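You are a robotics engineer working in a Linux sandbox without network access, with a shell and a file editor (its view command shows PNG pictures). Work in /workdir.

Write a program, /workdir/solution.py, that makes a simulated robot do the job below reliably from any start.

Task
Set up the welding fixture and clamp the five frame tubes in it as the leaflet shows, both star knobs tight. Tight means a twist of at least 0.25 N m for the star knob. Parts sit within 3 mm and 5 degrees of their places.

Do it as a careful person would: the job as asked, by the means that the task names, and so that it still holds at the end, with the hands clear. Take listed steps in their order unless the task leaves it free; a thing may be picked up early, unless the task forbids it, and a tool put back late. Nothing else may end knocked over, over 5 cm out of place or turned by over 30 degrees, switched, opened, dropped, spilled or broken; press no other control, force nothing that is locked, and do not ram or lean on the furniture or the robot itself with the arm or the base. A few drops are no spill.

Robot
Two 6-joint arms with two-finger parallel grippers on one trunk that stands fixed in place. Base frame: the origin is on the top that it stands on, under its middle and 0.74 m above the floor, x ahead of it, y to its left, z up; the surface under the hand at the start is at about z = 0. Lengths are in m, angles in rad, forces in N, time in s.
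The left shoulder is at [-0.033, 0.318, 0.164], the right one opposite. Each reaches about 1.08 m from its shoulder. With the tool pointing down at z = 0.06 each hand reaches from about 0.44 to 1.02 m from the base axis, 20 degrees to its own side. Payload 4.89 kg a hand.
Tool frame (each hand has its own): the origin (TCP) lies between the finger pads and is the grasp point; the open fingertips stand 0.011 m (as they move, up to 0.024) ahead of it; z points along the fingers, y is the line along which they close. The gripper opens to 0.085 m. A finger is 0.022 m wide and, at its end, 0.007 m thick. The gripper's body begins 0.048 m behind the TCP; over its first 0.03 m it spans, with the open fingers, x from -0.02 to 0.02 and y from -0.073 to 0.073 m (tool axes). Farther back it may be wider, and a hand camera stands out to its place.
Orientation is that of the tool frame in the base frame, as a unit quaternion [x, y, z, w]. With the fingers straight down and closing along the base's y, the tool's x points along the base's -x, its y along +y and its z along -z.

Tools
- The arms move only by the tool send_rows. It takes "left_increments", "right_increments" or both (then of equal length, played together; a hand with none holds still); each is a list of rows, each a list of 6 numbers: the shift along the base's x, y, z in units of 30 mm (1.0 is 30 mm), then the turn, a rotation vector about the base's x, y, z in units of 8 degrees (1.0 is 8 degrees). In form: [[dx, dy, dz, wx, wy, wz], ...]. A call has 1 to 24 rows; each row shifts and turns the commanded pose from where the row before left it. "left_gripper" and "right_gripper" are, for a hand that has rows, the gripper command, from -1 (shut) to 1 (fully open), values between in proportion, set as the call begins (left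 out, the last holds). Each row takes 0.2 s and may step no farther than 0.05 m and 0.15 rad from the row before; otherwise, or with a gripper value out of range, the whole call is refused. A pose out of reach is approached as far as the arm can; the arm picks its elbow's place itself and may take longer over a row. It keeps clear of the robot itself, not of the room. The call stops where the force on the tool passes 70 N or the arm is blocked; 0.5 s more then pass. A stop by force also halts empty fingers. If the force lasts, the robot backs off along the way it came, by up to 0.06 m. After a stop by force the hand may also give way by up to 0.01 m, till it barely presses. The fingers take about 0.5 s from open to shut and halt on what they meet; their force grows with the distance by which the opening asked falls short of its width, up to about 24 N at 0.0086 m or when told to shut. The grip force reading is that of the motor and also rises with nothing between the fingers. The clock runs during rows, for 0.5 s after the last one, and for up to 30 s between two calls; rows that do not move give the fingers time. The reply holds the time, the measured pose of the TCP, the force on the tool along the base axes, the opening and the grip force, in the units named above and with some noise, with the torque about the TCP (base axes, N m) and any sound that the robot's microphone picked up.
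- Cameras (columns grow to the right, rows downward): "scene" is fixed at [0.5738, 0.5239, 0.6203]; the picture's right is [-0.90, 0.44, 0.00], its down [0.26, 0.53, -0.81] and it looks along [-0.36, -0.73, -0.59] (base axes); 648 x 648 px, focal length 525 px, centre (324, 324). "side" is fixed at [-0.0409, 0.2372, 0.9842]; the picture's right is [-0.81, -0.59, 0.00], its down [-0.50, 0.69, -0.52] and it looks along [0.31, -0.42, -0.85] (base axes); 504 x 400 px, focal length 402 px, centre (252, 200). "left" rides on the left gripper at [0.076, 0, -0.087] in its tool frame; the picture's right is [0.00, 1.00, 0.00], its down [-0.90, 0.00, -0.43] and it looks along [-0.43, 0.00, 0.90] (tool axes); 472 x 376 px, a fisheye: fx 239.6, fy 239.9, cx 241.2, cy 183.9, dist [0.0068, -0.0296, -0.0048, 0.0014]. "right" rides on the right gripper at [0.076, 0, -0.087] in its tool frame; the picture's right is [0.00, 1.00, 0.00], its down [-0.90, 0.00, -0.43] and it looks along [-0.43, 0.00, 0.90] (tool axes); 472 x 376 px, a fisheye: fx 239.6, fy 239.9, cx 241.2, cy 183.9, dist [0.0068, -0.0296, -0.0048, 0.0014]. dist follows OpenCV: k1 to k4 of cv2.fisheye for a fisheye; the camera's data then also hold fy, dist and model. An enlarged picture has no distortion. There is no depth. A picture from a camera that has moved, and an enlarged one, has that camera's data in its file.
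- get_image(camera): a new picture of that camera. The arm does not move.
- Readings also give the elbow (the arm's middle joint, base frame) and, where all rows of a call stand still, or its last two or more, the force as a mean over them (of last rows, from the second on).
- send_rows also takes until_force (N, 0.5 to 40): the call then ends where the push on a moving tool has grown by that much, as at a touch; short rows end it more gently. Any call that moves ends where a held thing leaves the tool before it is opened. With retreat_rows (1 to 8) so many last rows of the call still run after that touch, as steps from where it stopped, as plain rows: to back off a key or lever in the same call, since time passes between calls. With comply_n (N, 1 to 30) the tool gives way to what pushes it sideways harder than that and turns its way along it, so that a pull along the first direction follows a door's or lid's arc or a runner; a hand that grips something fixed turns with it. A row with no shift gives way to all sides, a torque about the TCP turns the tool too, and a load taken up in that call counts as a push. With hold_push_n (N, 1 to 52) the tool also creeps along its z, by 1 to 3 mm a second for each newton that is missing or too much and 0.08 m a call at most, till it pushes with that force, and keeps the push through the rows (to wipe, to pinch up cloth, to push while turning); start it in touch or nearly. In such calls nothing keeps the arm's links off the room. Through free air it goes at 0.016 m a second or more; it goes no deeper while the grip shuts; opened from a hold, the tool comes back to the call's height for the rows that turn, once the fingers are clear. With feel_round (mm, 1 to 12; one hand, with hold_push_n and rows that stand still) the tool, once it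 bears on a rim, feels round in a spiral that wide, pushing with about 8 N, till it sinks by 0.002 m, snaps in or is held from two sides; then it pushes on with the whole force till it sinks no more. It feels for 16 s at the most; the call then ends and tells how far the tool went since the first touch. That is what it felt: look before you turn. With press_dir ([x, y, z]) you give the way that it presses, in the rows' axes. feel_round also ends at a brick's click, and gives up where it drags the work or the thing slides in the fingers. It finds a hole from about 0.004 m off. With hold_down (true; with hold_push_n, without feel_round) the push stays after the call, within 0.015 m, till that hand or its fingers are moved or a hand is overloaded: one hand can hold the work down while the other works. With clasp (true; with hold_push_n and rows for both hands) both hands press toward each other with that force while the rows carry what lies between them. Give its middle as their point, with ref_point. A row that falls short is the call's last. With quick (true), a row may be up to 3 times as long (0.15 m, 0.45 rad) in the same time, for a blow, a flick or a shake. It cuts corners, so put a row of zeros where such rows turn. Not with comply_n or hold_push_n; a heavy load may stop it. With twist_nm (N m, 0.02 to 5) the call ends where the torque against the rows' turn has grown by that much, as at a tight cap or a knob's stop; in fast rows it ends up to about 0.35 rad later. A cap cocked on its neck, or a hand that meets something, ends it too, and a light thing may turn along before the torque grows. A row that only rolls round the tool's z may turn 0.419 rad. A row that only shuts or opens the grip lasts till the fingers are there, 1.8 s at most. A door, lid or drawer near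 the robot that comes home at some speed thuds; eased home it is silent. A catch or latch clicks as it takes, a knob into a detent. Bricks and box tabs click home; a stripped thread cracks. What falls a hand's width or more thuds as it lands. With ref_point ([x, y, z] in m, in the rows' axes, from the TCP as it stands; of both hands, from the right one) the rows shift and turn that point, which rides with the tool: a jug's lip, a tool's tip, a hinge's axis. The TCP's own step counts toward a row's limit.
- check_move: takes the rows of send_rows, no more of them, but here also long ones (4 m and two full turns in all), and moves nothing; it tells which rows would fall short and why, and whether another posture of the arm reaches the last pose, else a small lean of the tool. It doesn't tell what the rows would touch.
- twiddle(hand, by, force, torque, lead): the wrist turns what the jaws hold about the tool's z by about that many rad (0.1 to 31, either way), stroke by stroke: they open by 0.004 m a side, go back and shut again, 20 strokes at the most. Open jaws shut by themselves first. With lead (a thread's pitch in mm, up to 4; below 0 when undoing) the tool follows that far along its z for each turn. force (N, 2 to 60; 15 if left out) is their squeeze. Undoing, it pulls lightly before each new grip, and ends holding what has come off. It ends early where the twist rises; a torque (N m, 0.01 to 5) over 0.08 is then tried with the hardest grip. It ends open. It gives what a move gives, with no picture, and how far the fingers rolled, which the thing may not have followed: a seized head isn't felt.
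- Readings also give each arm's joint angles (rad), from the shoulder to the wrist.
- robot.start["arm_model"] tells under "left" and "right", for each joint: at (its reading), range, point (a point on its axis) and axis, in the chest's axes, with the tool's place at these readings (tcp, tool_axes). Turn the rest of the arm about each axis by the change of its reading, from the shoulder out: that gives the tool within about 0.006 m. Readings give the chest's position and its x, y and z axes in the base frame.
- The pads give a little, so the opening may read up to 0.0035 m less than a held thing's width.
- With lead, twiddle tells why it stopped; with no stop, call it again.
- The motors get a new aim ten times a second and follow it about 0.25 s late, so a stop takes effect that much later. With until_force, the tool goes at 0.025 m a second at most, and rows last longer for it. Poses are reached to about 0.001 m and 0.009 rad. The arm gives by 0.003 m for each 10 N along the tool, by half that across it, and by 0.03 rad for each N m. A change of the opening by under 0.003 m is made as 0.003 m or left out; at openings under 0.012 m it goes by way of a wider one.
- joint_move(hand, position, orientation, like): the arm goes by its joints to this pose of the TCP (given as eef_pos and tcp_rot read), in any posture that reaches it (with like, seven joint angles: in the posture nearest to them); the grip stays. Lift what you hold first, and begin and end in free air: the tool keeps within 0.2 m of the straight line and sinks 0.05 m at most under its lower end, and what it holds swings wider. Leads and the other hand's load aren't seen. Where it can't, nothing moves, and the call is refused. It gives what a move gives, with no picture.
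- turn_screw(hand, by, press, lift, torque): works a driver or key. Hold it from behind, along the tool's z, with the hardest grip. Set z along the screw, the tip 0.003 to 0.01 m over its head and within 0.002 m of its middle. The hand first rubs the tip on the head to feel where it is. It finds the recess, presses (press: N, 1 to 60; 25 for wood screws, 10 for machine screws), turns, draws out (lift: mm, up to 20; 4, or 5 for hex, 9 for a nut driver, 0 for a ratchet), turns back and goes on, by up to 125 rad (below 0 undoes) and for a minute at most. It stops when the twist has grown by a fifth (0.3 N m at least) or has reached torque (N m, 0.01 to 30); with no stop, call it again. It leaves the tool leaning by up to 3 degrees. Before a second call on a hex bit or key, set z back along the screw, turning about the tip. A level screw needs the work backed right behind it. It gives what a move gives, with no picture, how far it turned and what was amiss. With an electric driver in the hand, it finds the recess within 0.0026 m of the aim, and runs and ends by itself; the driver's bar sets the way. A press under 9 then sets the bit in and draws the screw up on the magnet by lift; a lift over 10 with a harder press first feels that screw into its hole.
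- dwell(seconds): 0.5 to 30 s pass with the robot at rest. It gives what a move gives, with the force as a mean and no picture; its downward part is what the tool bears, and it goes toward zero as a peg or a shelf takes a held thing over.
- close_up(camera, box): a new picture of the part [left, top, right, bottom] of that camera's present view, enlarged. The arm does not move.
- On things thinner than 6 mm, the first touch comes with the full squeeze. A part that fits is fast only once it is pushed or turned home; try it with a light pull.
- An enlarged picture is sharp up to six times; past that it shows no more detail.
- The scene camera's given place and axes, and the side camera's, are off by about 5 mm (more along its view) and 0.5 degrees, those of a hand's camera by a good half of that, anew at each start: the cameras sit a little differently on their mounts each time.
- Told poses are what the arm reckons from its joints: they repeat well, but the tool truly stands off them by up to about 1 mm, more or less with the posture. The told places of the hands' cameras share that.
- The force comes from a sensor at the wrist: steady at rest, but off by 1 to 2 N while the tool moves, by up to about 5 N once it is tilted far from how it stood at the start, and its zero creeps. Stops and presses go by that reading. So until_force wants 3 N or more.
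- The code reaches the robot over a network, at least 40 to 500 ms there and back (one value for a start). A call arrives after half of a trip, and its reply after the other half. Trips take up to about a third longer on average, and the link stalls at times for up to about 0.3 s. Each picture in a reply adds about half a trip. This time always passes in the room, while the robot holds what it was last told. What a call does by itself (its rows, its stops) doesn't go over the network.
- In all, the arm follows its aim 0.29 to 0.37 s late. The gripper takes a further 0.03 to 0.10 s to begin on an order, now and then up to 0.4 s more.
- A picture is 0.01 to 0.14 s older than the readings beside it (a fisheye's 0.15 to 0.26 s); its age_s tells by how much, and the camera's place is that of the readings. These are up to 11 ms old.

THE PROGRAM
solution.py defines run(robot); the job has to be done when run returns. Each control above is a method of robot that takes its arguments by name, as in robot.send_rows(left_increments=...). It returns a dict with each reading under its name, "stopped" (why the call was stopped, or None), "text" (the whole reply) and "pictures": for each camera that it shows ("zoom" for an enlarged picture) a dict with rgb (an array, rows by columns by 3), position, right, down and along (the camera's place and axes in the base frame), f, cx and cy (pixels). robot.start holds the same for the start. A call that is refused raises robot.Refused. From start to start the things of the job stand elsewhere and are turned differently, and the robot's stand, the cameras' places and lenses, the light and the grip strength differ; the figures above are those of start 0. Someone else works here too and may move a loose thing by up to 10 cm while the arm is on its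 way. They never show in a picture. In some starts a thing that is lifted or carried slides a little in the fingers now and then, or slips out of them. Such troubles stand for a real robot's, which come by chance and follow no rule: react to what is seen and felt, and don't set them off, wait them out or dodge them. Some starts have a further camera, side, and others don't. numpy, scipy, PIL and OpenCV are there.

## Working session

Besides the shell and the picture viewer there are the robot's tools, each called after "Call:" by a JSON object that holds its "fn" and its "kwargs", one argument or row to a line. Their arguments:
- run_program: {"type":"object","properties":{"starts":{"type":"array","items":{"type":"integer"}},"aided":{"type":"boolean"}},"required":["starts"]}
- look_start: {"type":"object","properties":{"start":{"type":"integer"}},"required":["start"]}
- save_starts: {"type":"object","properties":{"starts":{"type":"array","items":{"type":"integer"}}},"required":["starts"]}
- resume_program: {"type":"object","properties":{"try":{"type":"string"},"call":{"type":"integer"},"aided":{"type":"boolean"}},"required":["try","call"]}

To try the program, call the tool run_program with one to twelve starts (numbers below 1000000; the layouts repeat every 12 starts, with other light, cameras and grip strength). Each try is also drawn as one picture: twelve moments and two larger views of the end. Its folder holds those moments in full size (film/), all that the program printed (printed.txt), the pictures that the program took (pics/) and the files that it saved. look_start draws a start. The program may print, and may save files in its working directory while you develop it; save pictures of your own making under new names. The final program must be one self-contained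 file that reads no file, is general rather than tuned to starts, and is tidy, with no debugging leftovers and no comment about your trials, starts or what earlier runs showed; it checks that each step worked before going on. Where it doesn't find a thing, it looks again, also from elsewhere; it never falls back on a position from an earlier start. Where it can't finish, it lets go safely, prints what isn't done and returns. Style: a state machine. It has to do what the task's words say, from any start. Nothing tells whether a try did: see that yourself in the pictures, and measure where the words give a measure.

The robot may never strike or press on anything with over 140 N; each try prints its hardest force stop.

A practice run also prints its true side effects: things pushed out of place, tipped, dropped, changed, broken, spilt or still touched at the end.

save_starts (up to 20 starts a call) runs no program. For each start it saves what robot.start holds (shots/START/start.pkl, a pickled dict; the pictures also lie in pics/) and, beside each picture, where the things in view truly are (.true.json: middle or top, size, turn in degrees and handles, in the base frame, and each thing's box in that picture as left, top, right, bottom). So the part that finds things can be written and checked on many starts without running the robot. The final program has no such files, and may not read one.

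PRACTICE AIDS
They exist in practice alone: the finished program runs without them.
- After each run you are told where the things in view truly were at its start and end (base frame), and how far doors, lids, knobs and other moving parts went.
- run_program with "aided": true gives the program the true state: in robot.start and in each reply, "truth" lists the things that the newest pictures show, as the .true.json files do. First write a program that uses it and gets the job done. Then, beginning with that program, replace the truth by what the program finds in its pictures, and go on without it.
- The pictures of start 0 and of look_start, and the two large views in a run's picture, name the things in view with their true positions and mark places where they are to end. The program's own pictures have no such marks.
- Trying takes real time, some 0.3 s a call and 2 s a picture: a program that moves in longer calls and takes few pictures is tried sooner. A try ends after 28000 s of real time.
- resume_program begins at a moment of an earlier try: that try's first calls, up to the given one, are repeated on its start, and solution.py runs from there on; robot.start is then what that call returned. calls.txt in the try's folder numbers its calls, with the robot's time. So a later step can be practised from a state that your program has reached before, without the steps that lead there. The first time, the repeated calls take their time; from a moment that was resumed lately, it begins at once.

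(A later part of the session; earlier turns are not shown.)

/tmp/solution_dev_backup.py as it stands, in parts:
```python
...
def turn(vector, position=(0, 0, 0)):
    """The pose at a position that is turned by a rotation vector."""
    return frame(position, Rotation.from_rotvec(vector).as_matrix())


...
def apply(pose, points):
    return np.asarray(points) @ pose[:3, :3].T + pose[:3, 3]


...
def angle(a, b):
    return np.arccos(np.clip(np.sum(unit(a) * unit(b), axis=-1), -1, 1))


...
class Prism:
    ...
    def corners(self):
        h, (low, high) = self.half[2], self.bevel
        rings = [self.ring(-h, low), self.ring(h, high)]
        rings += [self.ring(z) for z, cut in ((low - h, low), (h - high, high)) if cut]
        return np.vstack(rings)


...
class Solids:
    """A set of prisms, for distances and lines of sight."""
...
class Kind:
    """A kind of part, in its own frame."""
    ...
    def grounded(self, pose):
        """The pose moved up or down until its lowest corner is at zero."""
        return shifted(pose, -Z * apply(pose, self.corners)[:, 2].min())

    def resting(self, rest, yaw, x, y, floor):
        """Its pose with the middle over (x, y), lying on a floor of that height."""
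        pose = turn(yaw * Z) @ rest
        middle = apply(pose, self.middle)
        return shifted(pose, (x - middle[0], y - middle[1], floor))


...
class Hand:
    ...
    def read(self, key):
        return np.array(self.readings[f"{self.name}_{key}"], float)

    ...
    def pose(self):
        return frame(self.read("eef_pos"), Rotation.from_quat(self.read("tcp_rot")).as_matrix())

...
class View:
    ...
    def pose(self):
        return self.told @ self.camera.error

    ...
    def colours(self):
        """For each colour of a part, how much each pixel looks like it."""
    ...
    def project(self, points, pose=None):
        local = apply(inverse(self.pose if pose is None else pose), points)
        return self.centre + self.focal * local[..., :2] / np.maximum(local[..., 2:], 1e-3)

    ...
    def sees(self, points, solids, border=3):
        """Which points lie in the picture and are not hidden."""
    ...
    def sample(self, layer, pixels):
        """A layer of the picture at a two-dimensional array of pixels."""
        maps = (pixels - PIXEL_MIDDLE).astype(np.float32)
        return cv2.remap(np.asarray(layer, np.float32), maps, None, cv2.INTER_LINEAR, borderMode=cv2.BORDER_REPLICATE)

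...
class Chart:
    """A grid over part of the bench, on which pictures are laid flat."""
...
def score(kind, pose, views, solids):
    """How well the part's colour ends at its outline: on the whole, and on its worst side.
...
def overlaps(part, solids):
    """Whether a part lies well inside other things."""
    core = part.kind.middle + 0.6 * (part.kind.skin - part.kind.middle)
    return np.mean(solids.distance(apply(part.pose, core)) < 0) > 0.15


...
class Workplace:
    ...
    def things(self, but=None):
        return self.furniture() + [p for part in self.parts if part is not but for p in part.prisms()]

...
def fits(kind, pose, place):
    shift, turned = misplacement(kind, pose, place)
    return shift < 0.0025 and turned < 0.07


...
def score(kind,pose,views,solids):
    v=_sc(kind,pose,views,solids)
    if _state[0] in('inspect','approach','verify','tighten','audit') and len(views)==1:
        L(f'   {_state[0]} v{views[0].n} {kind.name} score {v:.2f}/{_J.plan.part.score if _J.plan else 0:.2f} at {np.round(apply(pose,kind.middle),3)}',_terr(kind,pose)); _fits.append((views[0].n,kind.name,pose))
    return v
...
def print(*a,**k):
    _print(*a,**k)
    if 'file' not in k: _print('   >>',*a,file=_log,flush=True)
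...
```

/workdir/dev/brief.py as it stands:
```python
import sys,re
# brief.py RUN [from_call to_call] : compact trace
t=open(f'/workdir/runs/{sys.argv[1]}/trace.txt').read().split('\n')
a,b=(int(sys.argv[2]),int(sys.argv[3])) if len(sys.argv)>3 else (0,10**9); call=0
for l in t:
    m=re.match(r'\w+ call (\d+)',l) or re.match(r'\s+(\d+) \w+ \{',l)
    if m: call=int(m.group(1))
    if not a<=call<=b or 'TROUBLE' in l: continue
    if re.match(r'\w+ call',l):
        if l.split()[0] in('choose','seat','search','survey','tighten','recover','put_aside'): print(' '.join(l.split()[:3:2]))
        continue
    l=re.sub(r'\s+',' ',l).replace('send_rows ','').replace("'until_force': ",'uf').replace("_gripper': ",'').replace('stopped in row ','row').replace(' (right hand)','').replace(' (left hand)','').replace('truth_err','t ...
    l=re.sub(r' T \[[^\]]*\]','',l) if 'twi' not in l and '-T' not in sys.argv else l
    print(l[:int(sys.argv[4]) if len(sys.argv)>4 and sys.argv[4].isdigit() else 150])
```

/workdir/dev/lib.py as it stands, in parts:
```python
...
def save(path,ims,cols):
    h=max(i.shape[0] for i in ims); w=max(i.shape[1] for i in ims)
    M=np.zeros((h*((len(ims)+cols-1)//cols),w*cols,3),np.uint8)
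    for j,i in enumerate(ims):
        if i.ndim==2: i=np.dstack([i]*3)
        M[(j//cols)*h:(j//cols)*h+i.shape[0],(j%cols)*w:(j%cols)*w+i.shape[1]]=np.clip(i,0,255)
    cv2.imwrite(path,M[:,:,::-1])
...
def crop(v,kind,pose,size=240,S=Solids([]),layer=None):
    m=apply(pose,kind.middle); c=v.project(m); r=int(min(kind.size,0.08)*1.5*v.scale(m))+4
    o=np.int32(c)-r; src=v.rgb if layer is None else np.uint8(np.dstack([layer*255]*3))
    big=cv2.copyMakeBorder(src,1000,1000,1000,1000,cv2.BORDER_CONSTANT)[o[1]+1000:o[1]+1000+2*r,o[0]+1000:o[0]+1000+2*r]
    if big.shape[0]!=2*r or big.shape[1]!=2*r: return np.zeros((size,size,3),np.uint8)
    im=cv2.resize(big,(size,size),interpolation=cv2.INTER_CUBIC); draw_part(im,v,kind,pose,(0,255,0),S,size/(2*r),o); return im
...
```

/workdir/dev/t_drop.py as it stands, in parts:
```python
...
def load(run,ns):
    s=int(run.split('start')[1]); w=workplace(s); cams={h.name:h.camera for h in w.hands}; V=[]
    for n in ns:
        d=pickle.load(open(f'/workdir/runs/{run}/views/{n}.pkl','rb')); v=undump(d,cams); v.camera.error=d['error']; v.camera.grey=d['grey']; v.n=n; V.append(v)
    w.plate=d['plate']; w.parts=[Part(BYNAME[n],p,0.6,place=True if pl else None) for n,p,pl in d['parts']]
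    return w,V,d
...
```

View /workdir/v/lean.png

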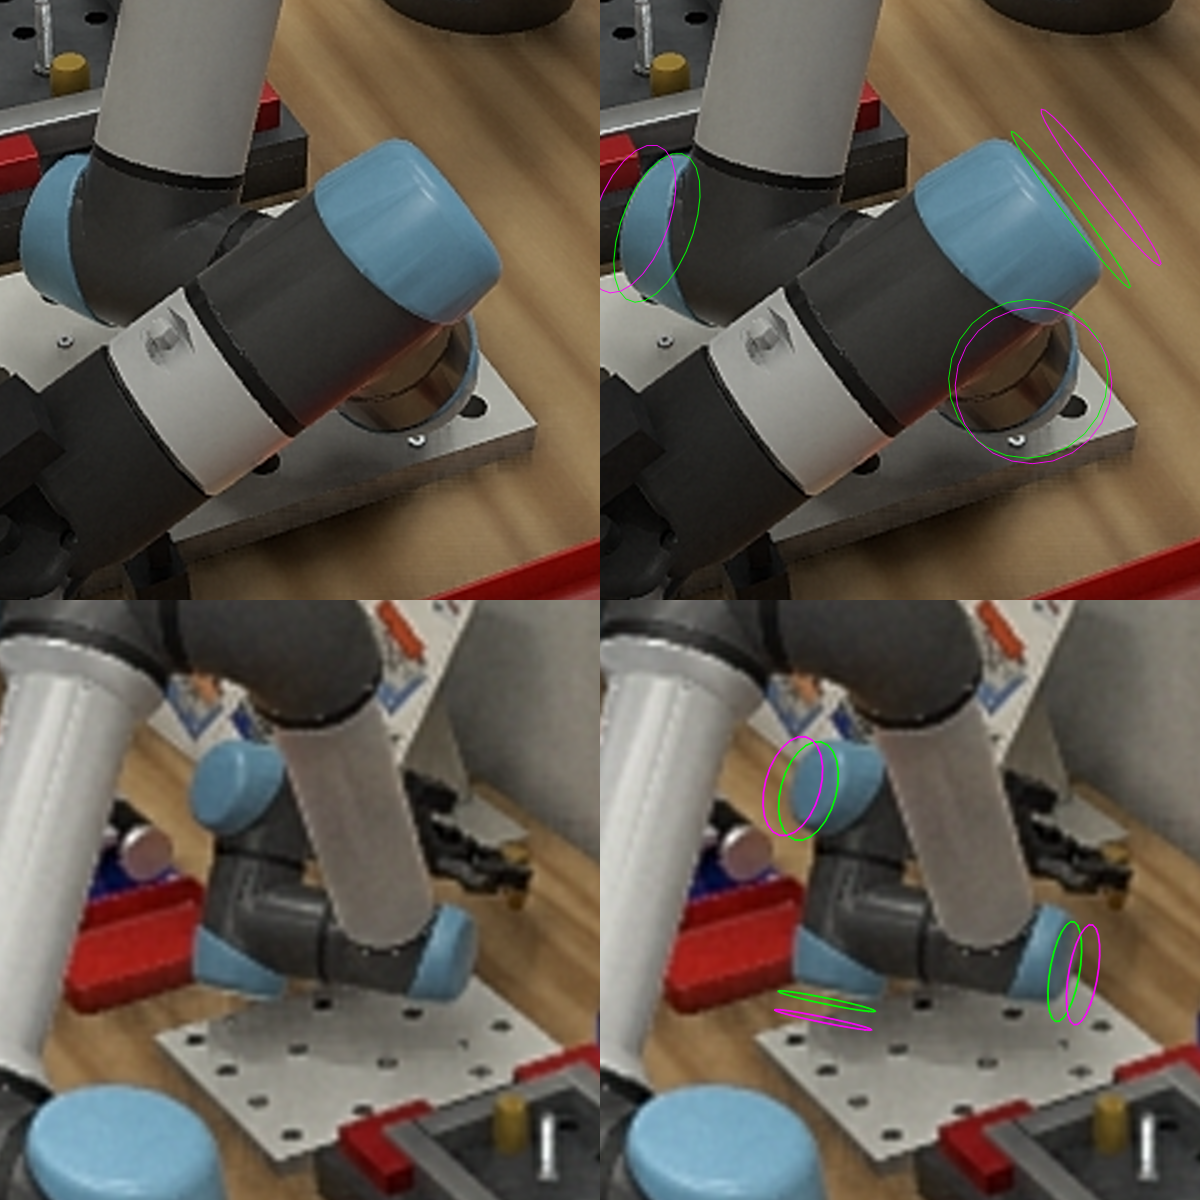

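```bash
cd /workdir; cat runs/017_start32/printed.txt; grep -n "^choose" runs/017_start32/trace.txt | tail -9; cat dev/t_plan.py dev/t_why.py
```

```text
inspect: the corner block does not lie as it did
carry: the right arm did not get where it was sent (stopped in row 8 (right hand): the held thing left the tool; the commanded pose is now the measured one)
inspect: the stop pin does not lie as it did
carry: the right arm did not get where it was sent (stopped in row 7 (right hand): the held thing left the tool; the commanded pose is now the measured one)
The stop pin has slid in the fingers.
The stop pin has slid in the fingers.
inspect: the stop pin does not lie as it did
The short tube has slid in the fingers.
grasp: the star knob is not in the fingers
carry: the right arm did not get where it was sent (stopped in row 7 (right hand): the held thing left the tool; the commanded pose is now the measured one)
carry: the right arm did not get where it was sent (stopped in row 7 (right hand): the held thing left the tool; the commanded pose is now the measured one)
choose: no hand can get hold of the star knob
choose: no hand can get hold of the star knob
choose: no hand can get hold of the star knob
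Not done: step 9, star knob 1 of 2; step 9, star knob 2 of 2
real 2460s cpu 212s troubles 11 mem 265
596:choose call 697 clock 1468.6
600:choose call 701 clock 1473.7
623:choose call 724 clock 1528.9
627:choose call 728 clock 1534.5
649:choose call 758 clock 1585.0
670:choose call 784 clock 1634.5
691:choose call 811 clock 1686.8
698:choose call 825 clock 1732.5
705:choose call 839 clock 1783.5
exec(open('/workdir/dev/lib.py').read())
def from_truth(s,w):
    parts=[]
    for t in truth(s):
        k=BYNAME[t['name']]; yaw=np.radians(t['yaw']); c=np.array(t['centre'])
        if k is BLOCK: R=turn(Z*yaw)@(k.rests[0] if t['tilt']>10 else np.eye(4))
        elif k is PIN: R=turn(Z*yaw)@(turn(Y*np.pi/2) if t['tilt']>10 else np.eye(4))
        elif k in TUBES: R=turn(Z*yaw)@turn(Y*np.pi/2)
        else: R=turn(Z*yaw)
        R[:3,3]=0; m=(k.corners.min(0)+k.corners.max(0))/2
        c[2]={0.013:0.0125}.get(c[2],c[2])
        parts.append(Part(k,shifted(R,c-apply(R,m))))
    return parts
def set_joints(h,q):
    pose=h.arm.forward(q)[0][0]; j=np.zeros(7); j[Arm.JOINTS]=q
    h.readings.update({h.name+'_joint angles':j,h.name+'_eef_pos':pose[:3,3],h.name+'_tcp_rot':Rotation.from_matrix(pose[:3,:3]).as_quat()})
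tilt=lambda p: int(round(np.degrees(angle(p[:3,2],-Z))))
if __name__=='__main__':
  for s in map(int,sys.argv[1:]):
    w=workplace(s); w.choose_parking()
    try: w.parts=[Part(BYNAME[n],p) for n,p in pickle.load(open(f'dev/parts{s}.pkl','rb'))]
    except FileNotFoundError: w.parts=from_truth(s,w)
    for h in w.hands: set_joints(h,h.parking)
    P=Planner(w); places=leaflet_places(); t0=time.time(); out=[]
    for it in range(30):
        todo=[p for p in places if p.part is None]
        if not todo: break
        todo=[p for p in todo if p.step==todo[0].step]
        loose=[p for p in w.parts if p.kind is todo[0].kind and p.place is None]
        if not loose:
            todo[0].part=True; continue
        t=time.time(); plan=P.best(loose,todo,w.hands)
        if plan is None: out.append(f'NOPLAN {todo[0].label} {[p.middle for p in loose]}'); todo[0].part=True; w.parts.remove(loose[0]); continue
        h=plan.hand; set_joints(w.other(h),w.other(h).parking)
        q0=h.arm.solve(plan.pick.hover)[0][0]; q1=h.arm.solve(plan.drop.hover)[0][0]
        w.parts.remove(plan.part); sp=Space(h.arm,w.obstacles(h),np.vstack([hand_balls(plan.width),plan.part.kind.balls(inverse(plan.grip))]))
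        try: n=len(sp.path(q0,q1,w.rng))
        except Trouble: n='NOPATH'
        set_joints(h,q1); w.parts.append(plan.part)
        plan.part.pose=w.plate@plan.target; plan.part.place=plan.place
        if plan.place: plan.place.part=plan.part
        (plan.cost>3 or not plan.place or n=="NOPATH") and out.append(f"{plan.part.kind.name.split()[-1][:4]}{h.name[0].upper()}{'' if plan.place else '*ASIDE'} c{plan.cost:.1f} t{tilt(plan.pick.pose)}/{tilt(plan.drop.pose)} o{(plan.pick.opening-plan.width)*1000:.0f}/{(plan.drop.opening-plan.width)*1000:.0f}"+(f' n{n}' if n!=1 else ''))
    print(s,f'{time.time()-t0:.0f}s',' | '.join(out),flush=True)
src=open('/workdir/dev/t_plan.py').read().split("if __name__")[0]; exec(src)
CASES=[(0,LONG_TUBE,.219,-.5445),(1,BLOCK,.66,-.135),(1,PIN,.515,.026),(4,SHORT_TUBE,.106,-.578),(5,LONG_TUBE,.24,-.309),(5,SHORT_TUBE,.107,-.291),(5,WASHER,.173,-.497),(6,LONG_TUBE,.084,-.64),(6,SHORT_TUBE,.215,-.505),(8,LONG_TUBE,.234,-.609),(8,SHORT_TUBE,.141,-.576)]
def setup(s):
    w=workplace(s); w.choose_parking()
    try: w.parts=[Part(BYNAME[n],p) for n,p in pickle.load(open(f'dev/parts{s}.pkl','rb'))]
    except FileNotFoundError: w.parts=from_truth(s,w)
    for h in w.hands: set_joints(h,h.parking)
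    return w
if __name__=='__main__':
  for s,k,x,y in CASES:
    w=setup(s); part=min([p for p in w.parts if p.kind is k],key=lambda p:length(p.middle[:2]-(x,y)))
    print(s,k.name,x,y,'park',[round(h.parking[0],1) for h in w.hands])
    for h in w.hands:
        G,W,C=all_grips(k); poses=part.pose@G; q,c=strain(h.arm,poses,MOST_TILT,2); ok=np.flatnonzero(np.isfinite(c))
        if not len(ok): print('   ',h.name,'no IK'); continue
        S=w.obstacles(h,but=part); res=[]
        for g in ok:
            qq,al=h.arm.solve([shifted(poses[g],Z*l) for l in LIFTS]); 
            tool,link=h.arm.clearance(qq,hand_balls(W[g],W[g]+.008),S); _,own=h.arm.clearance(qq,hand_balls(W[g],W[g]+.008),Solids([]))
            res.append((min(tool[:6].min()-.0008,link[:6].min()-.008)-(not al[:6].all())*.02,tilt(poses[g]),tool[:7].min(1),link[:7],own[:7],al[:7].sum(),berth(h.arm,S,poses[g],W[g],k.balls(inverse(G[g])))is not None))
        r=max(res,key=lambda r:r[0]); print('   ',h.name,len(ok),'berths',sum(r[6] for r in res),'tilt',r[1],'tool',np.int32(r[2][::2]*1000),'link',np.int32(r[3][::2]*1000),'own',np.int32(r[4][::2]*1000),r[5])
```

```bash
cd /workdir; python dev/brief.py 017_start32 697 860 170; cat dev/sv.py
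```

```text
 697 {uf15} [0.4037 -0.5142 0.1384] F [-0.5 0.5 0.8] w .0503 
choose 697
 698 {right1.0} [0.4037 -0.5142 0.1383] F [-0.7 0.6 1.1] w .085 
 verify v123 thick washer score 0.84/.00 at [0.404 -0.514 .079] te [-0. 1. -0.4] tilt 0
choose 701
 plan right thick washer [0.16 -0.348 .004] -> step 8, thick washer 2 of 2 cost 8.2 tilt 30/30
 inspect v124 thick washer score 0.89/0.73 at [0.159 -0.349 .004] 
 plan right thick washer [0.159 -0.349 .004] -> step 8, thick washer 2 of 2 cost 8.3 tilt 45/45
 707 {right0.18} [0.1156 -0.2761 0.1921] F [-0.1 0.7 1.9] w .0503 
 approach v125 thick washer score 0.89/0.73 at [0.159 -0.349 .004] 
 713 {uf6} [0.1694 -0.3463 .0539] F [-0.7 1.1 2.6] w .0503 
 714 {uf5} [0.1697 -0.3464 .0261] F [-0.7 0.5 2.9] w .0503 
 715 {right-1.0} [0.1697 -0.3464 .0262] F [-0.8 1. 2.9] w .0273 
 716 {uf25} [0.1696 -0.3461 .0916] F [-0.8 0.9 1.5] w .0273 
 held v126 
seat 719
 720 {uf10} [0.4107 -0.3547 0.1374] F [-0.7 1. 2.1] w .0273 
 721 {uf8} [0.4105 -0.354 0.1316] F [-0.6 1.1 2.3] w .0273 
 722 {uf8} [0.4104 -0.3544 0.1011] F [-0.5 0.8 4.1] w .0273 row17: TOUCH
 723 {right0.18} [0.4104 -0.3544 0.1011] F [-0.4 1.5 3.2] w .0499 
 724 {uf15} [0.4098 -0.354 0.1373] F [-0.4 1.1 2.1] w .0499 
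choose 724
 725 {right1.0} [0.4098 -0.354 0.1373] F [-0.2 0.9 2.2] w .085 
 verify v127 thick washer score 0.88/.00 at [0.404 -0.363 .079] 
choose 728
 plan right star knob [0.314 -0.889 .022] -> step 9, star knob 2 of 2 cost 0.7 tilt 0/0
 inspect v128 star knob score 0.70/0.68 at [0.313 -0.889 .022] 
 plan right star knob [0.313 -0.889 .022] -> step 9, star knob 2 of 2 cost 0.6 tilt 0/0
 733 {right0.53} [0.3855 -0.9037 0.1436] F [-0.5 0.9 2.2] w .0651 
 approach v129 star knob score 0.85/0.68 at [0.314 -0.889 .022] 
 738 {uf6} [0.3139 -0.8888 .0655] F [-0.4 0.8 2.2] w .0651 
 739 {uf5} [0.3137 -0.8887 .0366] F [-0.4 0.8 1.7] w .0651 
 740 {right-1.0} [0.3137 -0.8887 .0369] F [-0.4 1. 2.1] w .0417 
 741 {uf25} [0.3137 -0.8889 .0685] F [-0.7 0.8 0.9] w .0 row4: the held thing left the tool; the commanded pose is now the measured one
 >> grasp: the star knob is not in the fingers
recover 741
 743 {right-0.72} [0.3137 -0.889 .0686] F [-0.3 0.9 1.] w .0121 
 744 {uf25} [0.3139 -0.8889 0.1181] F [-1.1 1.1 0.7] w .0121 
search 745
 746 {right1.0} [0.3139 -0.8889 0.1179] F [-0.9 0.9 0.7] w .085 
 stock v130-133 1s gone []
 found star knob 0.77 [0.313 -0.887 .022] up [0. 0. 1.] 
choose 758
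 plan right star knob [0.313 -0.887 .022] -> step 9, star knob 2 of 2 cost 0.6 tilt 0/0
 759 {right0.53} [0.4441 -0.8288 0.1763] F [-0.7 0.6 2.3] w .0651 
 approach v134 star knob score 0.90/0.77 at [0.313 -0.887 .022] 
 764 {uf6} [0.3128 -0.8871 .0649] F [-0.7 0.8 2.7] w .0651 
 765 {uf5} [0.3129 -0.8873 .0371] F [-0.4 0.7 2.3] w .0651 
 766 {right-1.0} [0.3128 -0.8872 .0373] F [-0.3 0.9 2.5] w .0417 
 767 {uf25} [0.3129 -0.887 0.1018] F [-0.6 0.8 0.9] w .0417 
 768 {} [0.4274 -0.7138 0.1328] F [-0.8 1.1 2.] w .0 heard: thud row7: the held thing left the tool; the commanded pose is now the measured one
 glide right [-1.33 0.234 1.976 2.211 1.569 -1.611] -> [-0.2329 -0.3114 2.3323 2.021 1.5708 -2.5893] got [-0.96 .052 2.096 2.154 1.578 -1.932] right joints allow a turn a
 >> carry: the right arm did not get where it was sent (row7: the held thing left the tool; the commanded pose is now the measured one)
recover 768
 770 {right-0.72} [0.4274 -0.7138 0.1328] F [-0.7 0.7 2.1] w .0121 
search 771
 772 {right1.0} [0.4274 -0.7138 0.1327] F [-1. 0.6 2.1] w .085 
 stock v135-138 2s gone []
 found star knob 0.75 [0.392 -0.787 .022] up [0. 0. 1.] 
choose 784
 plan right star knob [0.392 -0.787 .022] -> step 9, star knob 2 of 2 cost 0.6 tilt 0/0
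 785 {right0.53} [0.5183 -0.6738 0.21] F [-0.9 0.1 2.6] w .0651 
 approach v139 star knob score 0.90/0.75 at [0.393 -0.787 .022] 
 790 {uf6} [0.3923 -0.7867 .0652] F [-0.8 0.6 2.4] w .0651 
 791 {uf5} [0.3922 -0.7866 .0368] F [-0.4 1. 2.4] w .0651 
 792 {right-1.0} [0.3923 -0.7866 .0368] F [-0.6 1.1 2.7] w .0417 
 793 {uf25} [0.392 -0.7862 0.1016] F [-1. 0.9 0.8] w .0417 
 794 {} [0.4559 -0.586 0.1364] F [-0.7 0.5 1.8] w .0 row7: the held thing left the tool; the commanded pose is now the measured one
 glide right [-1.108 0.155 2.073 2.229 1.571 -1.798] -> [-0.2329 -0.3114 2.3323 2.021 1.5708 -2.5893] got [-0.712 -.056 2.192 2.14 1.574 -2.152] right joints allow a turn
 >> carry: the right arm did not get where it was sent (row7: the held thing left the tool; the commanded pose is now the measured one)
recover 794
 796 {right-0.72} [0.4559 -0.586 0.1364] F [-0.9 0.2 1.9] w .0121 
search 797
 798 {right1.0} [0.4559 -0.586 0.1363] F [-1. 0.3 1.7] w .085 
 stock v140-143 18s gone []
 found star knob 0.51 [0.371 -0.405 .066] up [-0.52 0.11 0.85] 
choose 811
 >> choose: no hand can get hold of the star knob
recover 811
search 813
 stock v144-147 20s gone []
 found star knob 0.37 [0.447 -0.322 .062] up [0. 0. 1.] 
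choose 825
 >> choose: no hand can get hold of the star knob
recover 825
search 827
 stock v148-151 22s gone []
 found star knob 0.39 [0.44 -0.395 .062] up [0.31 0.71 0.63] 
choose 839
 >> choose: no hand can get hold of the star knob
recover 839
 >> Not done: step 9, star knob 1 of 2; step 9, star knob 2 of 2
 >> real 2460s cpu 212s troubles 11 mem 265

exec(open('/workdir/dev/t_drop.py').read().split("if __name__")[0])
# sv.py RUN size cols view...
run=sys.argv[1]; size=int(sys.argv[2]); ims=[]
F=pickle.load(open(f'/workdir/runs/{run}/fits.pkl','rb'))
for n in map(int,sys.argv[4:]):
    w,(v,),d=load(run,[n]); im=v.rgb.copy()
    if d['held']: draw_part(im,v,BYNAME[d['held'][0]],v.tool@d['held'][1],(255,0,0))
    for m,k,p in F:
        if m==n: draw_part(im,v,BYNAME[k],p,(0,255,0))
    im=cv2.resize(im,(size,size),interpolation=cv2.INTER_AREA); cv2.putText(im,f"{n} {d['state']}",(4,14),0,0.5,(255,255,0),1); ims.append(im)
save('/workdir/v/fits.png',ims,int(sys.argv[3]))
```

```bash
cd /workdir; (time python dev/t_plan.py 0 1 2 3 4 5 6 7 8 9 10 11) > /tmp/plan_before.txt 2>&1; cat /tmp/plan_before.txt; nproc; free -m
```

```text
0 15s tubeR c6.0 t15/15 o22/22 nNOPATH
1 29s blocR c6.3 t21/30 o22/22 n2 | blocR*ASIDE c13.2 t4/4 o22/22 | blocR c3.7 t12/15 o14/22 n3 | tubeR c5.1 t15/15 o22/22 n3 | pinR*ASIDE c11.0 t0/0 o22/22 | pinL c7.7 t45/45 o22/22 n2 | pinR*ASIDE c9.2 t0/0 o22/22 | pinR c7.2 t45/45 o22/22 n3 | tubeR c7.3 t15/15 o22/22 n2
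2 12s pinR*ASIDE c10.7 t15/15 o22/22 | pinL c8.7 t60/30 o22/22 n3 | washR c4.1 t15/15 o22/22
3 14s tubeR*ASIDE c11.4 t45/45 o22/22
4 7s tubeR*ASIDE c10.5 t30/30 o22/22 n2 | pinR c3.4 t15/15 o22/22 n2 | tubeR*ASIDE c10.1 t45/45 o22/22
5 26s tubeL c3.2 t0/0 o22/22 n2 | pinL c3.1 t15/15 o22/22 n3 | tubeR c8.2 t30/30 o22/22 n2 | washR c7.7 t30/30 o22/22 n2
6 13s tubeR c4.0 t15/15 o22/22 n2 | tubeR c5.1 t15/15 o22/22 n3 | pinR c5.5 t30/30 o22/22 n2 | tubeR*ASIDE c10.8 t45/45 o22/22 n2
7 9s tubeR c6.8 t30/30 o22/22 n2 | pinR c3.5 t15/15 o22/22 | pinR c6.7 t45/45 o22/22 n2
8 15s tubeR c4.1 t0/0 o14/22 n2 | pinR c3.1 t15/15 o22/22 n2 | pinR c7.8 t45/45 o22/22 n3 | tubeR*ASIDE c10.9 t45/45 o22/22 | washR c3.5 t15/15 o22/22
9 15s blocR c3.1 t17/0 o22/22 n2 | tubeR c8.8 t30/30 o22/22 n2 | pinR c6.2 t30/30 o22/22 n2
10 16s blocL*ASIDE c8.5 t35/35 o8/22 | tubeR c5.1 t15/15 o22/22 n3 | pinR c3.8 t15/15 o22/22 | pinR c5.4 t30/30 o22/22 | tubeR c4.6 t0/0 o22/22 n2
11 14s knobR c3.4 t0/0 o22/22

real	3m6.296s
user	3m4.216s
sys	0m0.334s
2
               total        used        free      shared  buff/cache   available
Mem:            3984         367        3502          13         352        3617
Swap:              0           0           0
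```

```bash
cd /workdir; python dev/sv.py 017_start32 330 4 140 141 142 143 144 145 146 147 148 149 150 151; cat dev/t_drop.py
```

```text
exec(open('/workdir/dev/lib.py').read())
# t_drop.py RUN kind v0 v1 [x y]
def load(run,ns):
    s=int(run.split('start')[1]); w=workplace(s); cams={h.name:h.camera for h in w.hands}; V=[]
    for n in ns:
        d=pickle.load(open(f'/workdir/runs/{run}/views/{n}.pkl','rb')); v=undump(d,cams); v.camera.error=d['error']; v.camera.grey=d['grey']; v.n=n; V.append(v)
    w.plate=d['plate']; w.parts=[Part(BYNAME[n],p,0.6,place=True if pl else None) for n,p,pl in d['parts']]
    return w,V,d
if __name__=='__main__':
    w,V,d=load(sys.argv[1],range(int(sys.argv[3]),int(sys.argv[4])+1)); kind=[k for k in KINDS if sys.argv[2] in k.name][0]
    spot=np.array([float(a) for a in sys.argv[5:7]]) if len(sys.argv)>5 else d['lost'][1][:2]; reach=0.2+kind.size
    chart=Chart(spot-reach,spot+reach,w.plate); F=[]
    for f in (lying,tumbled):
        t=time.time(); found=sorted(f(kind,1,V,chart,w.plate,w.things()),key=lambda p:-p.score); F+=found
        print(f.__name__,len(found),f'{time.time()-t:.1f}s')
        for p in found[:3]: print(f'   {p.score:.2f}',np.round(p.middle,4),np.round(p.pose[2,:3],2),'overlap',overlaps(p,Solids(w.things())))
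    print([(t['centre'],t['tilt']) for t in d.get('truth',[]) if t['name']==kind.name])
    p=max(F,key=lambda p:p.score)
    save('/workdir/v/fits.png',[crop(v,kind,p.pose,300,Solids(w.things())) for v in V],min(4,len(V)))
```

View /workdir/v/fits.png

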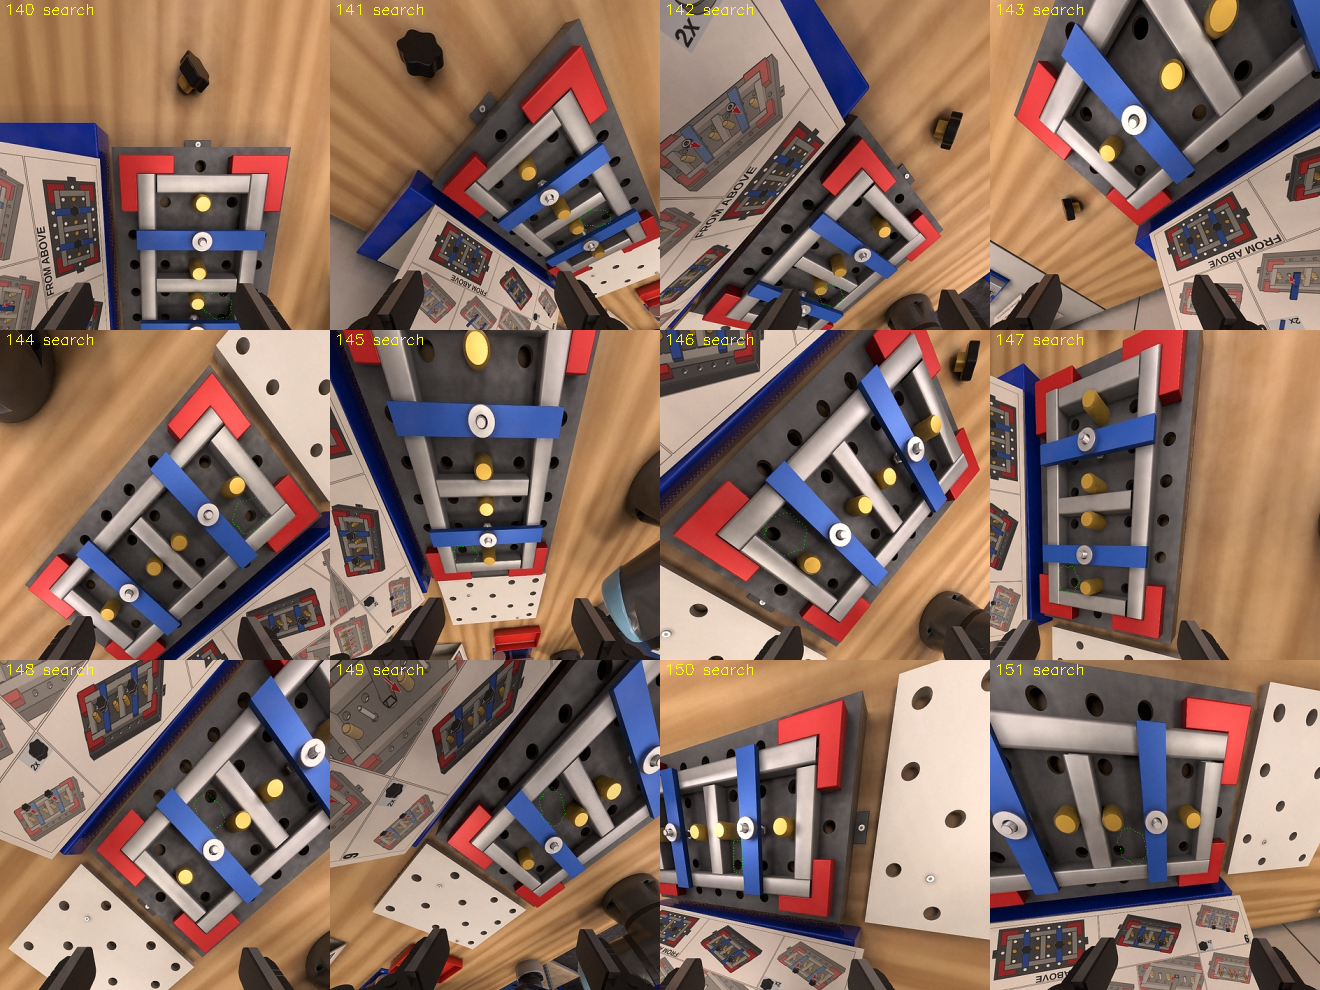

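```bash
cd /workdir; python dev/t_drop.py 017_start32 knob 140 143; python - <<'E'
exec(open('/workdir/dev/t_drop.py').read().split("if __name__")[0])
w,V,d=load('017_start32',range(140,144))
print(d['lost'])
spot=d['lost'][1][:2]; chart=Chart(spot-.224,spot+.224,w.plate)
for f in (lying,tumbled):
    for p in sorted(f(KNOB,1,V,chart,w.plate,w.things()),key=lambda p:-p.score):
        print(f.__name__,f'{p.score:.2f}',np.round(p.middle,3),np.round(p.pose[2,:3],2),overlaps(p,Solids(w.things())))
save('v/lay.png',[np.asarray(v.colours['black'],np.float32)*255 for v in V[:3]]+[v.rgb for v in V[:3]],3)
E
```

```text
lying 4 1.6s
   0.46 [ 0.3603 -0.4057  0.062 ] [0. 0. 1.] overlap False
   0.39 [ 0.3617 -0.4741  0.062 ] [0. 0. 1.] overlap False
   0.35 [ 0.3613 -0.5576  0.062 ] [0. 0. 1.] overlap False
tumbled 60 15.5s
   0.51 [ 0.3712 -0.4049  0.0661] [-0.52  0.11  0.85] overlap False
   0.46 [ 0.3746 -0.4177  0.0774] [ 0.12 -0.24  0.96] overlap False
   0.45 [ 0.3671 -0.4075  0.0644] [-0.22 -0.13  0.97] overlap False
[]
('star knob', array([ 0.456 , -0.5856,  0.1216]))
lying 0.53 [ 0.362 -0.408  0.062] [0. 0. 1.] False
lying 0.39 [ 0.362 -0.474  0.062] [0. 0. 1.] False
lying 0.36 [ 0.357 -0.559  0.062] [0. 0. 1.] False
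lying 0.22 [ 0.416 -0.731  0.022] [0. 0. 1.] False
tumbled 0.57 [ 0.37  -0.401  0.068] [-0.22 -0.12  0.97] False
tumbled 0.57 [ 0.373 -0.402  0.07 ] [-0.39  0.05  0.92] False
tumbled 0.47 [ 0.368 -0.414  0.061] [-0.62  0.39 -0.68] False
tumbled 0.46 [ 0.37  -0.414  0.072] [0.01 0.01 1.  ] False
tumbled 0.42 [ 0.371 -0.406  0.07 ] [-0.19  0.03 -0.98] False
tumbled 0.41 [ 0.368 -0.42   0.064] [-0.74  0.43 -0.51] False
tumbled 0.40 [ 0.422 -0.723  0.023] [-0.01  1.   -0.03] False
tumbled 0.36 [ 0.367 -0.482  0.064] [-0.16  0.73 -0.67] False
tumbled 0.35 [ 0.368 -0.482  0.064] [-0.05  0.75 -0.66] False
tumbled 0.35 [ 0.366 -0.477  0.066] [ 0.01 -0.02  1.  ] False
tumbled 0.34 [ 0.373 -0.416  0.067] [-0.2  -0.07  0.98] False
tumbled 0.34 [ 0.37  -0.481  0.068] [-0.06  0.74  0.67] False
tumbled 0.29 [ 0.368 -0.484  0.065] [-0.45  0.75  0.48] False
tumbled 0.28 [ 0.367 -0.481  0.064] [ 0.16 -0.69  0.7 ] False
tumbled 0.28 [ 0.367 -0.479  0.068] [0.03 0.36 0.93] False
tumbled 0.27 [ 0.415 -0.733  0.023] [-0.06  0.69  0.73] False
tumbled 0.27 [ 0.376 -0.415  0.083] [-0.03  0.84  0.54] False
tumbled 0.26 [ 0.374 -0.559  0.074] [ 0.04 -0.47  0.88] False
tumbled 0.26 [ 0.369 -0.423  0.088] [-0.05 -0.02  1.  ] False
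tumbled 0.25 [ 0.36  -0.556  0.07 ] [0.01 0.85 0.53] False
tumbled 0.25 [ 0.369 -0.559  0.066] [-0.22 -0.18  0.96] False
tumbled 0.25 [ 0.366 -0.555  0.066] [-0.    1.    0.01] False
tumbled 0.23 [ 0.369 -0.484  0.077] [-0.01  0.01  1.  ] False
tumbled 0.23 [ 0.381 -0.426  0.089] [0.06 0.9  0.43] False
tumbled 0.22 [ 0.369 -0.481  0.072] [-0.19 -0.4   0.9 ] False
tumbled 0.22 [ 0.368 -0.481  0.082] [0.07 0.8  0.59] False
tumbled 0.21 [ 0.352 -0.55   0.077] [-0.22  0.97 -0.01] False
tumbled 0.21 [ 0.433 -0.372  0.095] [-0.03 -0.02  1.  ] False
tumbled 0.21 [ 0.378 -0.422  0.094] [-0.11  0.71  0.69] False
tumbled 0.20 [ 0.359 -0.554  0.068] [0.02 0.92 0.38] False
tumbled 0.20 [ 0.371 -0.483  0.073] [-0.07 -0.14  0.99] False
tumbled 0.19 [ 0.368 -0.416  0.08 ] [ 0.05  1.   -0.01] False
tumbled 0.18 [ 0.366 -0.477  0.066] [ 0.02 -0.4  -0.92] False
tumbled 0.18 [ 0.362 -0.409  0.058] [-0.42  0.22 -0.88] False
tumbled 0.17 [ 0.371 -0.563  0.057] [-0.31  0.4  -0.86] False
tumbled 0.16 [ 0.417 -0.731  0.019] [ 0.05 -0.05  1.  ] False
tumbled 0.16 [ 0.369 -0.484  0.092] [-0.12  0.73  0.67] False
tumbled 0.15 [ 0.365 -0.559  0.076] [0.   1.   0.02] False
tumbled 0.15 [ 0.358 -0.55   0.076] [0.   0.74 0.67] False
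tumbled 0.14 [ 0.372 -0.561  0.066] [-0.   -0.66  0.75] False
tumbled 0.14 [ 0.445 -0.466  0.075] [-0.27 -0.27 -0.92] False
tumbled 0.12 [ 0.434 -0.364  0.095] [-0.23  0.69  0.69] False
tumbled 0.12 [ 0.372 -0.555  0.074] [ 0.12  0.47 -0.87] False
tumbled 0.11 [ 0.433 -0.365  0.096] [-0.07  0.78  0.62] False
tumbled 0.11 [ 0.383 -0.425  0.092] [0.16 0.99 0.  ] False
tumbled 0.10 [ 0.371 -0.559  0.06 ] [-0.16 -0.69  0.71] False
tumbled 0.10 [ 0.358 -0.473  0.08 ] [-0.01  0.84  0.54] False
tumbled 0.09 [ 0.439 -0.465  0.055] [ 0.29 -0.49 -0.83] False
tumbled 0.09 [ 0.374 -0.395  0.071] [ 0.22 -0.8  -0.55] False
tumbled 0.08 [ 0.429 -0.375  0.1  ] [-0.01  1.    0.02] False
tumbled 0.08 [ 0.366 -0.472  0.043] [ 0.01  0.   -1.  ] True
tumbled 0.05 [ 0.417 -0.733  0.006] [ 0.02  0.02 -1.  ] False
tumbled 0.03 [ 0.553 -0.529  0.101] [-0.18  0.98 -0.07] False
tumbled 0.03 [ 0.376 -0.391  0.077] [ 0.2  -0.75 -0.63] False
tumbled 0.02 [ 0.427 -0.38   0.103] [-0.02  1.   -0.04] False
tumbled -0.03 [ 0.428 -0.37   0.086] [-0.02  1.   -0.03] False
tumbled -0.04 [ 0.364 -0.378  0.101] [-0.01  1.   -0.01] False
tumbled -0.10 [ 0.554 -0.532  0.096] [-0.17  0.98 -0.11] False
tumbled -0.11 [ 0.666 -0.691  0.025] [ 0.  1. -0.] False
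```

View /workdir/v/lay.png

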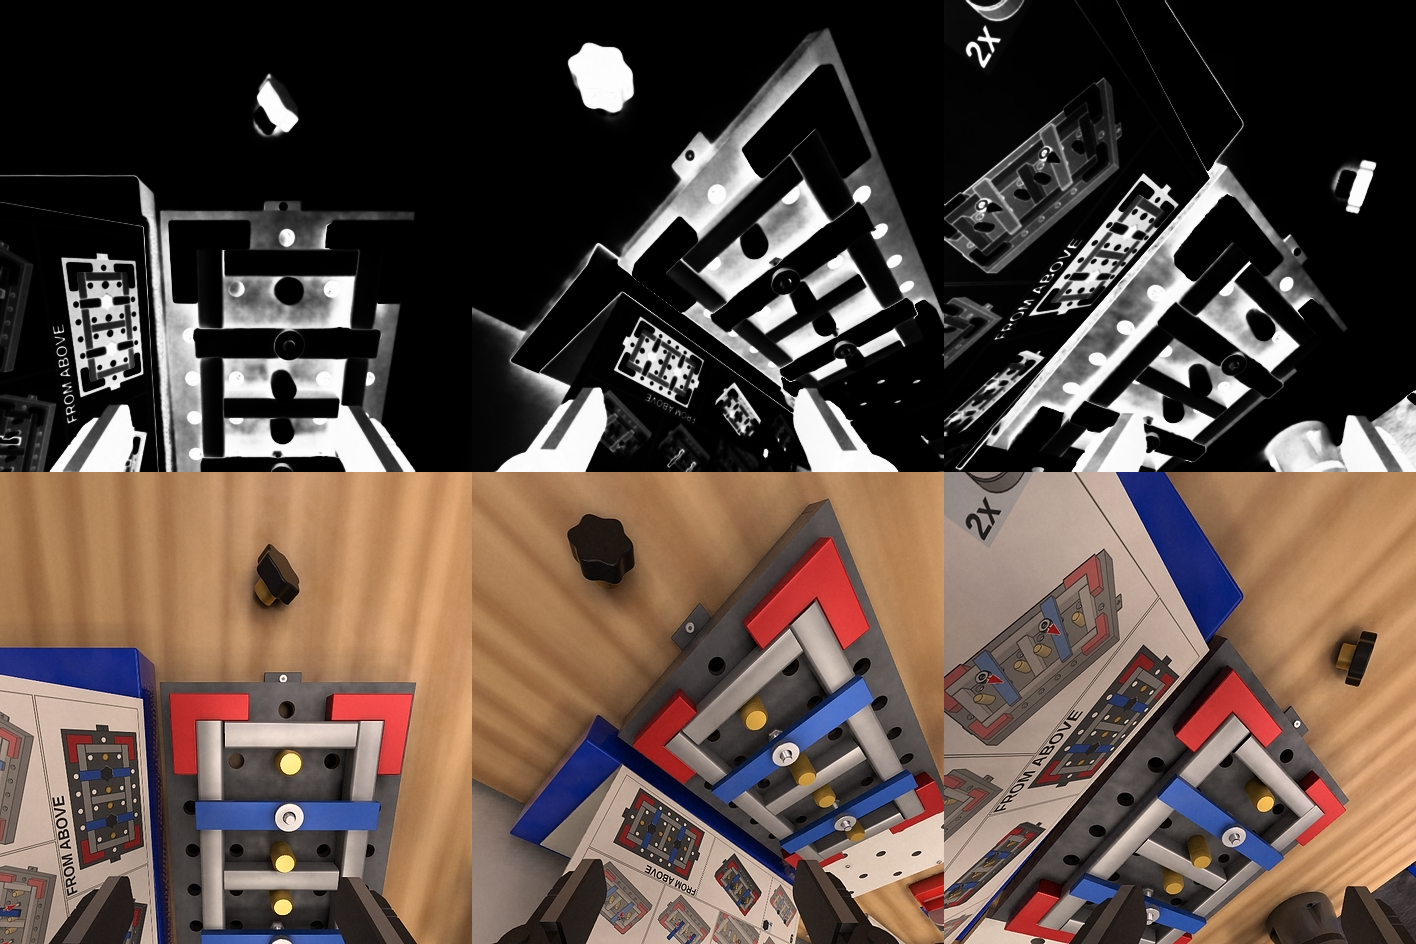

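```bash
cd /workdir; python - <<'E'
exec(open('/workdir/dev/t_drop.py').read().split("if __name__")[0])
ims=[]
for s in range(24,36):
    run=f'017_start{s}'; F=pickle.load(open(f'runs/{run}/fits.pkl','rb'))
    seen=set(); out=[]; pk=[]
    for n,k,p in F:
        if k!='star knob' or n in seen or n<30: continue
        d=pickle.load(open(f'runs/{run}/views/{n}.pkl','rb'))
        if d['state'] not in('inspect','approach','search'): continue
        if s==32 and n>=140: continue
        w,(v,),d=load(run,[n]); seen.add(n)
        pts=apply(p,np.array([(r*np.cos(t),r*np.sin(t),0.028) for r in (0.008,0.016) for t in np.arange(8)*np.pi/4]))
        if not v.sees(pts,Solids([])).all(): continue
        g=(v.sample(v.logs,v.project(pts)[None])[0]-v.camera.grey)[:,1]
        out.append(f"{d['state'][0]}{np.median(g):.1f}")
        if len(out)==1 or (d['state']=='search' and len(out)<8 and s in (24,33)): ims.append(crop(v,KNOB,p,130))
    for n,k,p in F:
        if k=='thick washer' and n>30:
            d=pickle.load(open(f'runs/{run}/views/{n}.pkl','rb'))
            if d['state']=='verify':
                w,(v,),d=load(run,[n]); pts=apply(w.plate,np.array([(x,y,0) for x in (-.03,.03,-.05,.05) for y in (-.125,-.1,-.05,-.03,.03,.05,.1,.125)]))
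                pts=pts[v.sees(pts,Solids(w.things()))]
                pk+=list((v.sample(v.logs,v.project(pts)[None])[0]-v.camera.grey)[:,1])
    print(s,np.round(np.exp(v.camera.grey[1])),' '.join(out[:14]),'| pockets',np.round(np.percentile(pk,[10,50,90]),2) if pk else '')
save('v/lay.png',ims,10)
E
```

```text
24 104.0 i-0.6 a-1.3 s-1.0 s-1.0 s-0.4 s-1.2 i-1.4 a-1.5 s-0.7 s-0.4 s-1.2 s-0.6 s-1.1 s0.1 | pockets [-2.88 -0.44 -0.17]
25 85.0 s-1.4 s-1.6 s-1.5 s-1.1 i-0.5 a-1.3 i-1.0 a-1.6 | pockets [-0.51 -0.35 -0.18]
26 76.0 i-0.8 a-0.9 i-0.9 a-1.5 | pockets [-0.48 -0.3  -0.15]
27 72.0 i-0.5 a-0.9 s-0.4 s-1.1 s-1.1 s-0.2 s-0.5 s-1.2 s-0.7 s-0.6 s-0.4 s-1.1 s-0.4 s-0.9 | pockets [-0.5  -0.22 -0.08]
28 116.0 i-1.2 a-1.5 i-0.8 a-1.2 | pockets [-1.13 -0.38 -0.22]
29 77.0 i-0.8 a-1.4 i-0.5 a-1.3 | pockets [-2.27 -0.3  -0.06]
30 89.0 i-0.4 a-0.7 i-0.3 a-1.5 | pockets [-0.55 -0.4  -0.16]
31 94.0 i-0.6 a-1.4 i-0.4 a-1.3 | pockets [-1.13 -0.36 -0.14]
32 89.0 i-0.4 a-1.4 s-0.6 s-0.9 s-0.9 s-0.2 a-1.3 s-0.5 s-1.2 s-0.5 s-0.9 a-1.3 | pockets [-0.63 -0.34 -0.27]
33 94.0 i-0.4 a-1.2 i-0.6 a-1.6 s-1.2 s-1.2 s-0.9 s-1.1 a-1.3 | pockets [-0.6  -0.47 -0.33]
34 94.0 i-0.6 a-1.5 i-0.5 a-1.3 | pockets [-1.52 -0.42 -0.15]
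35 75.0 i-0.3 a-1.4 i-0.7 a-1.4 | pockets [-0.39 -0.22 -0.1 ]
```

View /workdir/v/lay.png

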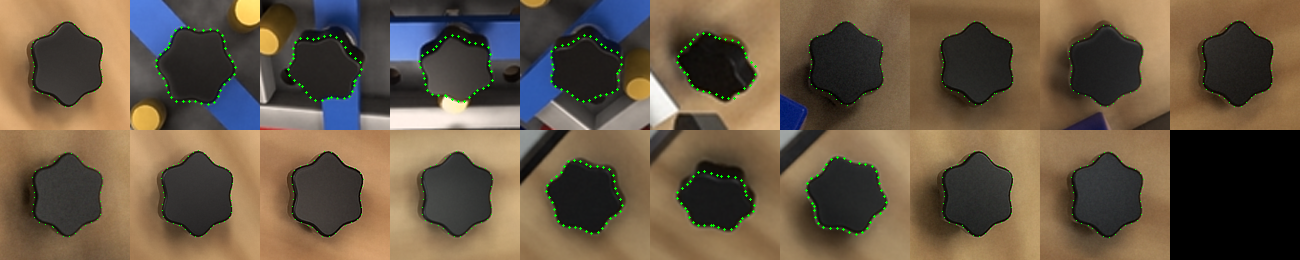

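```bash
cd /workdir; python - <<'E'
exec(open('/workdir/dev/t_drop.py').read().split("if __name__")[0])
w,V,d=load('017_start32',range(140,144)); S=Solids(w.things())
orig=Kind.coloured
res=[]
Kind.coloured=lambda s,up:s.hulls
for tilt in (50,65):
  for yaw in np.arange(0,360,30):
    for spin in (0,30):
        p=KNOB.resting(KNOB.grounded(turn(X*np.radians(tilt))@turn(Z*np.radians(spin))),np.radians(yaw),0.418,-0.728,0)
        p=fit(KNOB,p,V,S,ANYHOW); res.append((score(KNOB,p,V,S),tilt,yaw,spin,p))
res.sort(key=lambda r:-r[0])
for r in res[:6]: print(f'{r[0]:.2f}',r[1:4],np.round(apply(r[4],KNOB.middle),4),'axis',np.round(r[4][:3,2],2),'tilt',np.degrees(angle(r[4][:3,2],Z)).round(),'up',np.round(r[4][2,:3],2),'low',apply(r[4],KNOB.corners)[:,2].min().round(4), apply(r[4],KNOB.pegs[0].corners())[:,2].min().round(4))
p=res[0][4]
ims=[crop(v,KNOB,p,300,S) for v in V]
Kind.coloured=orig; print('with tops',score(KNOB,p,V,S))
ims+=[crop(v,KNOB,p,300,S,np.asarray(v.colours['black'],np.float32)) for v in V]
save('v/lay.png',ims,4)
E
```

```text
0.62 (65, np.int64(300), 30) [ 0.4164 -0.732   0.0222] axis [-0.66 -0.5   0.56] tilt 56.0 up [0.17 0.81 0.56] low 0.0004 0.0008
0.62 (65, np.int64(330), 0) [ 0.4167 -0.731   0.0211] axis [-0.63 -0.64  0.43] tilt 65.0 up [-0.04  0.9   0.43] low -0.001 0.0017
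0.61 (50, np.int64(330), 0) [ 0.4144 -0.7332  0.0221] axis [-0.56 -0.47  0.68] tilt 47.0 up [-0.01  0.73  0.68] low -0.001 -0.001
0.61 (50, np.int64(300), 30) [ 0.4146 -0.7331  0.0225] axis [-0.55 -0.47  0.69] tilt 47.0 up [0.03 0.73 0.69] low -0.0006 -0.0006
0.59 (50, np.int64(300), 0) [ 0.4143 -0.7331  0.0221] axis [-0.58 -0.44  0.68] tilt 47.0 up [0.01 0.73 0.68] low -0.0009 -0.0009
0.57 (50, np.int64(270), 30) [ 0.4144 -0.7331  0.0222] axis [-0.59 -0.43  0.68] tilt 47.0 up [0.01 0.73 0.68] low -0.0009 -0.0009
with tops 0.6245236396789551
```

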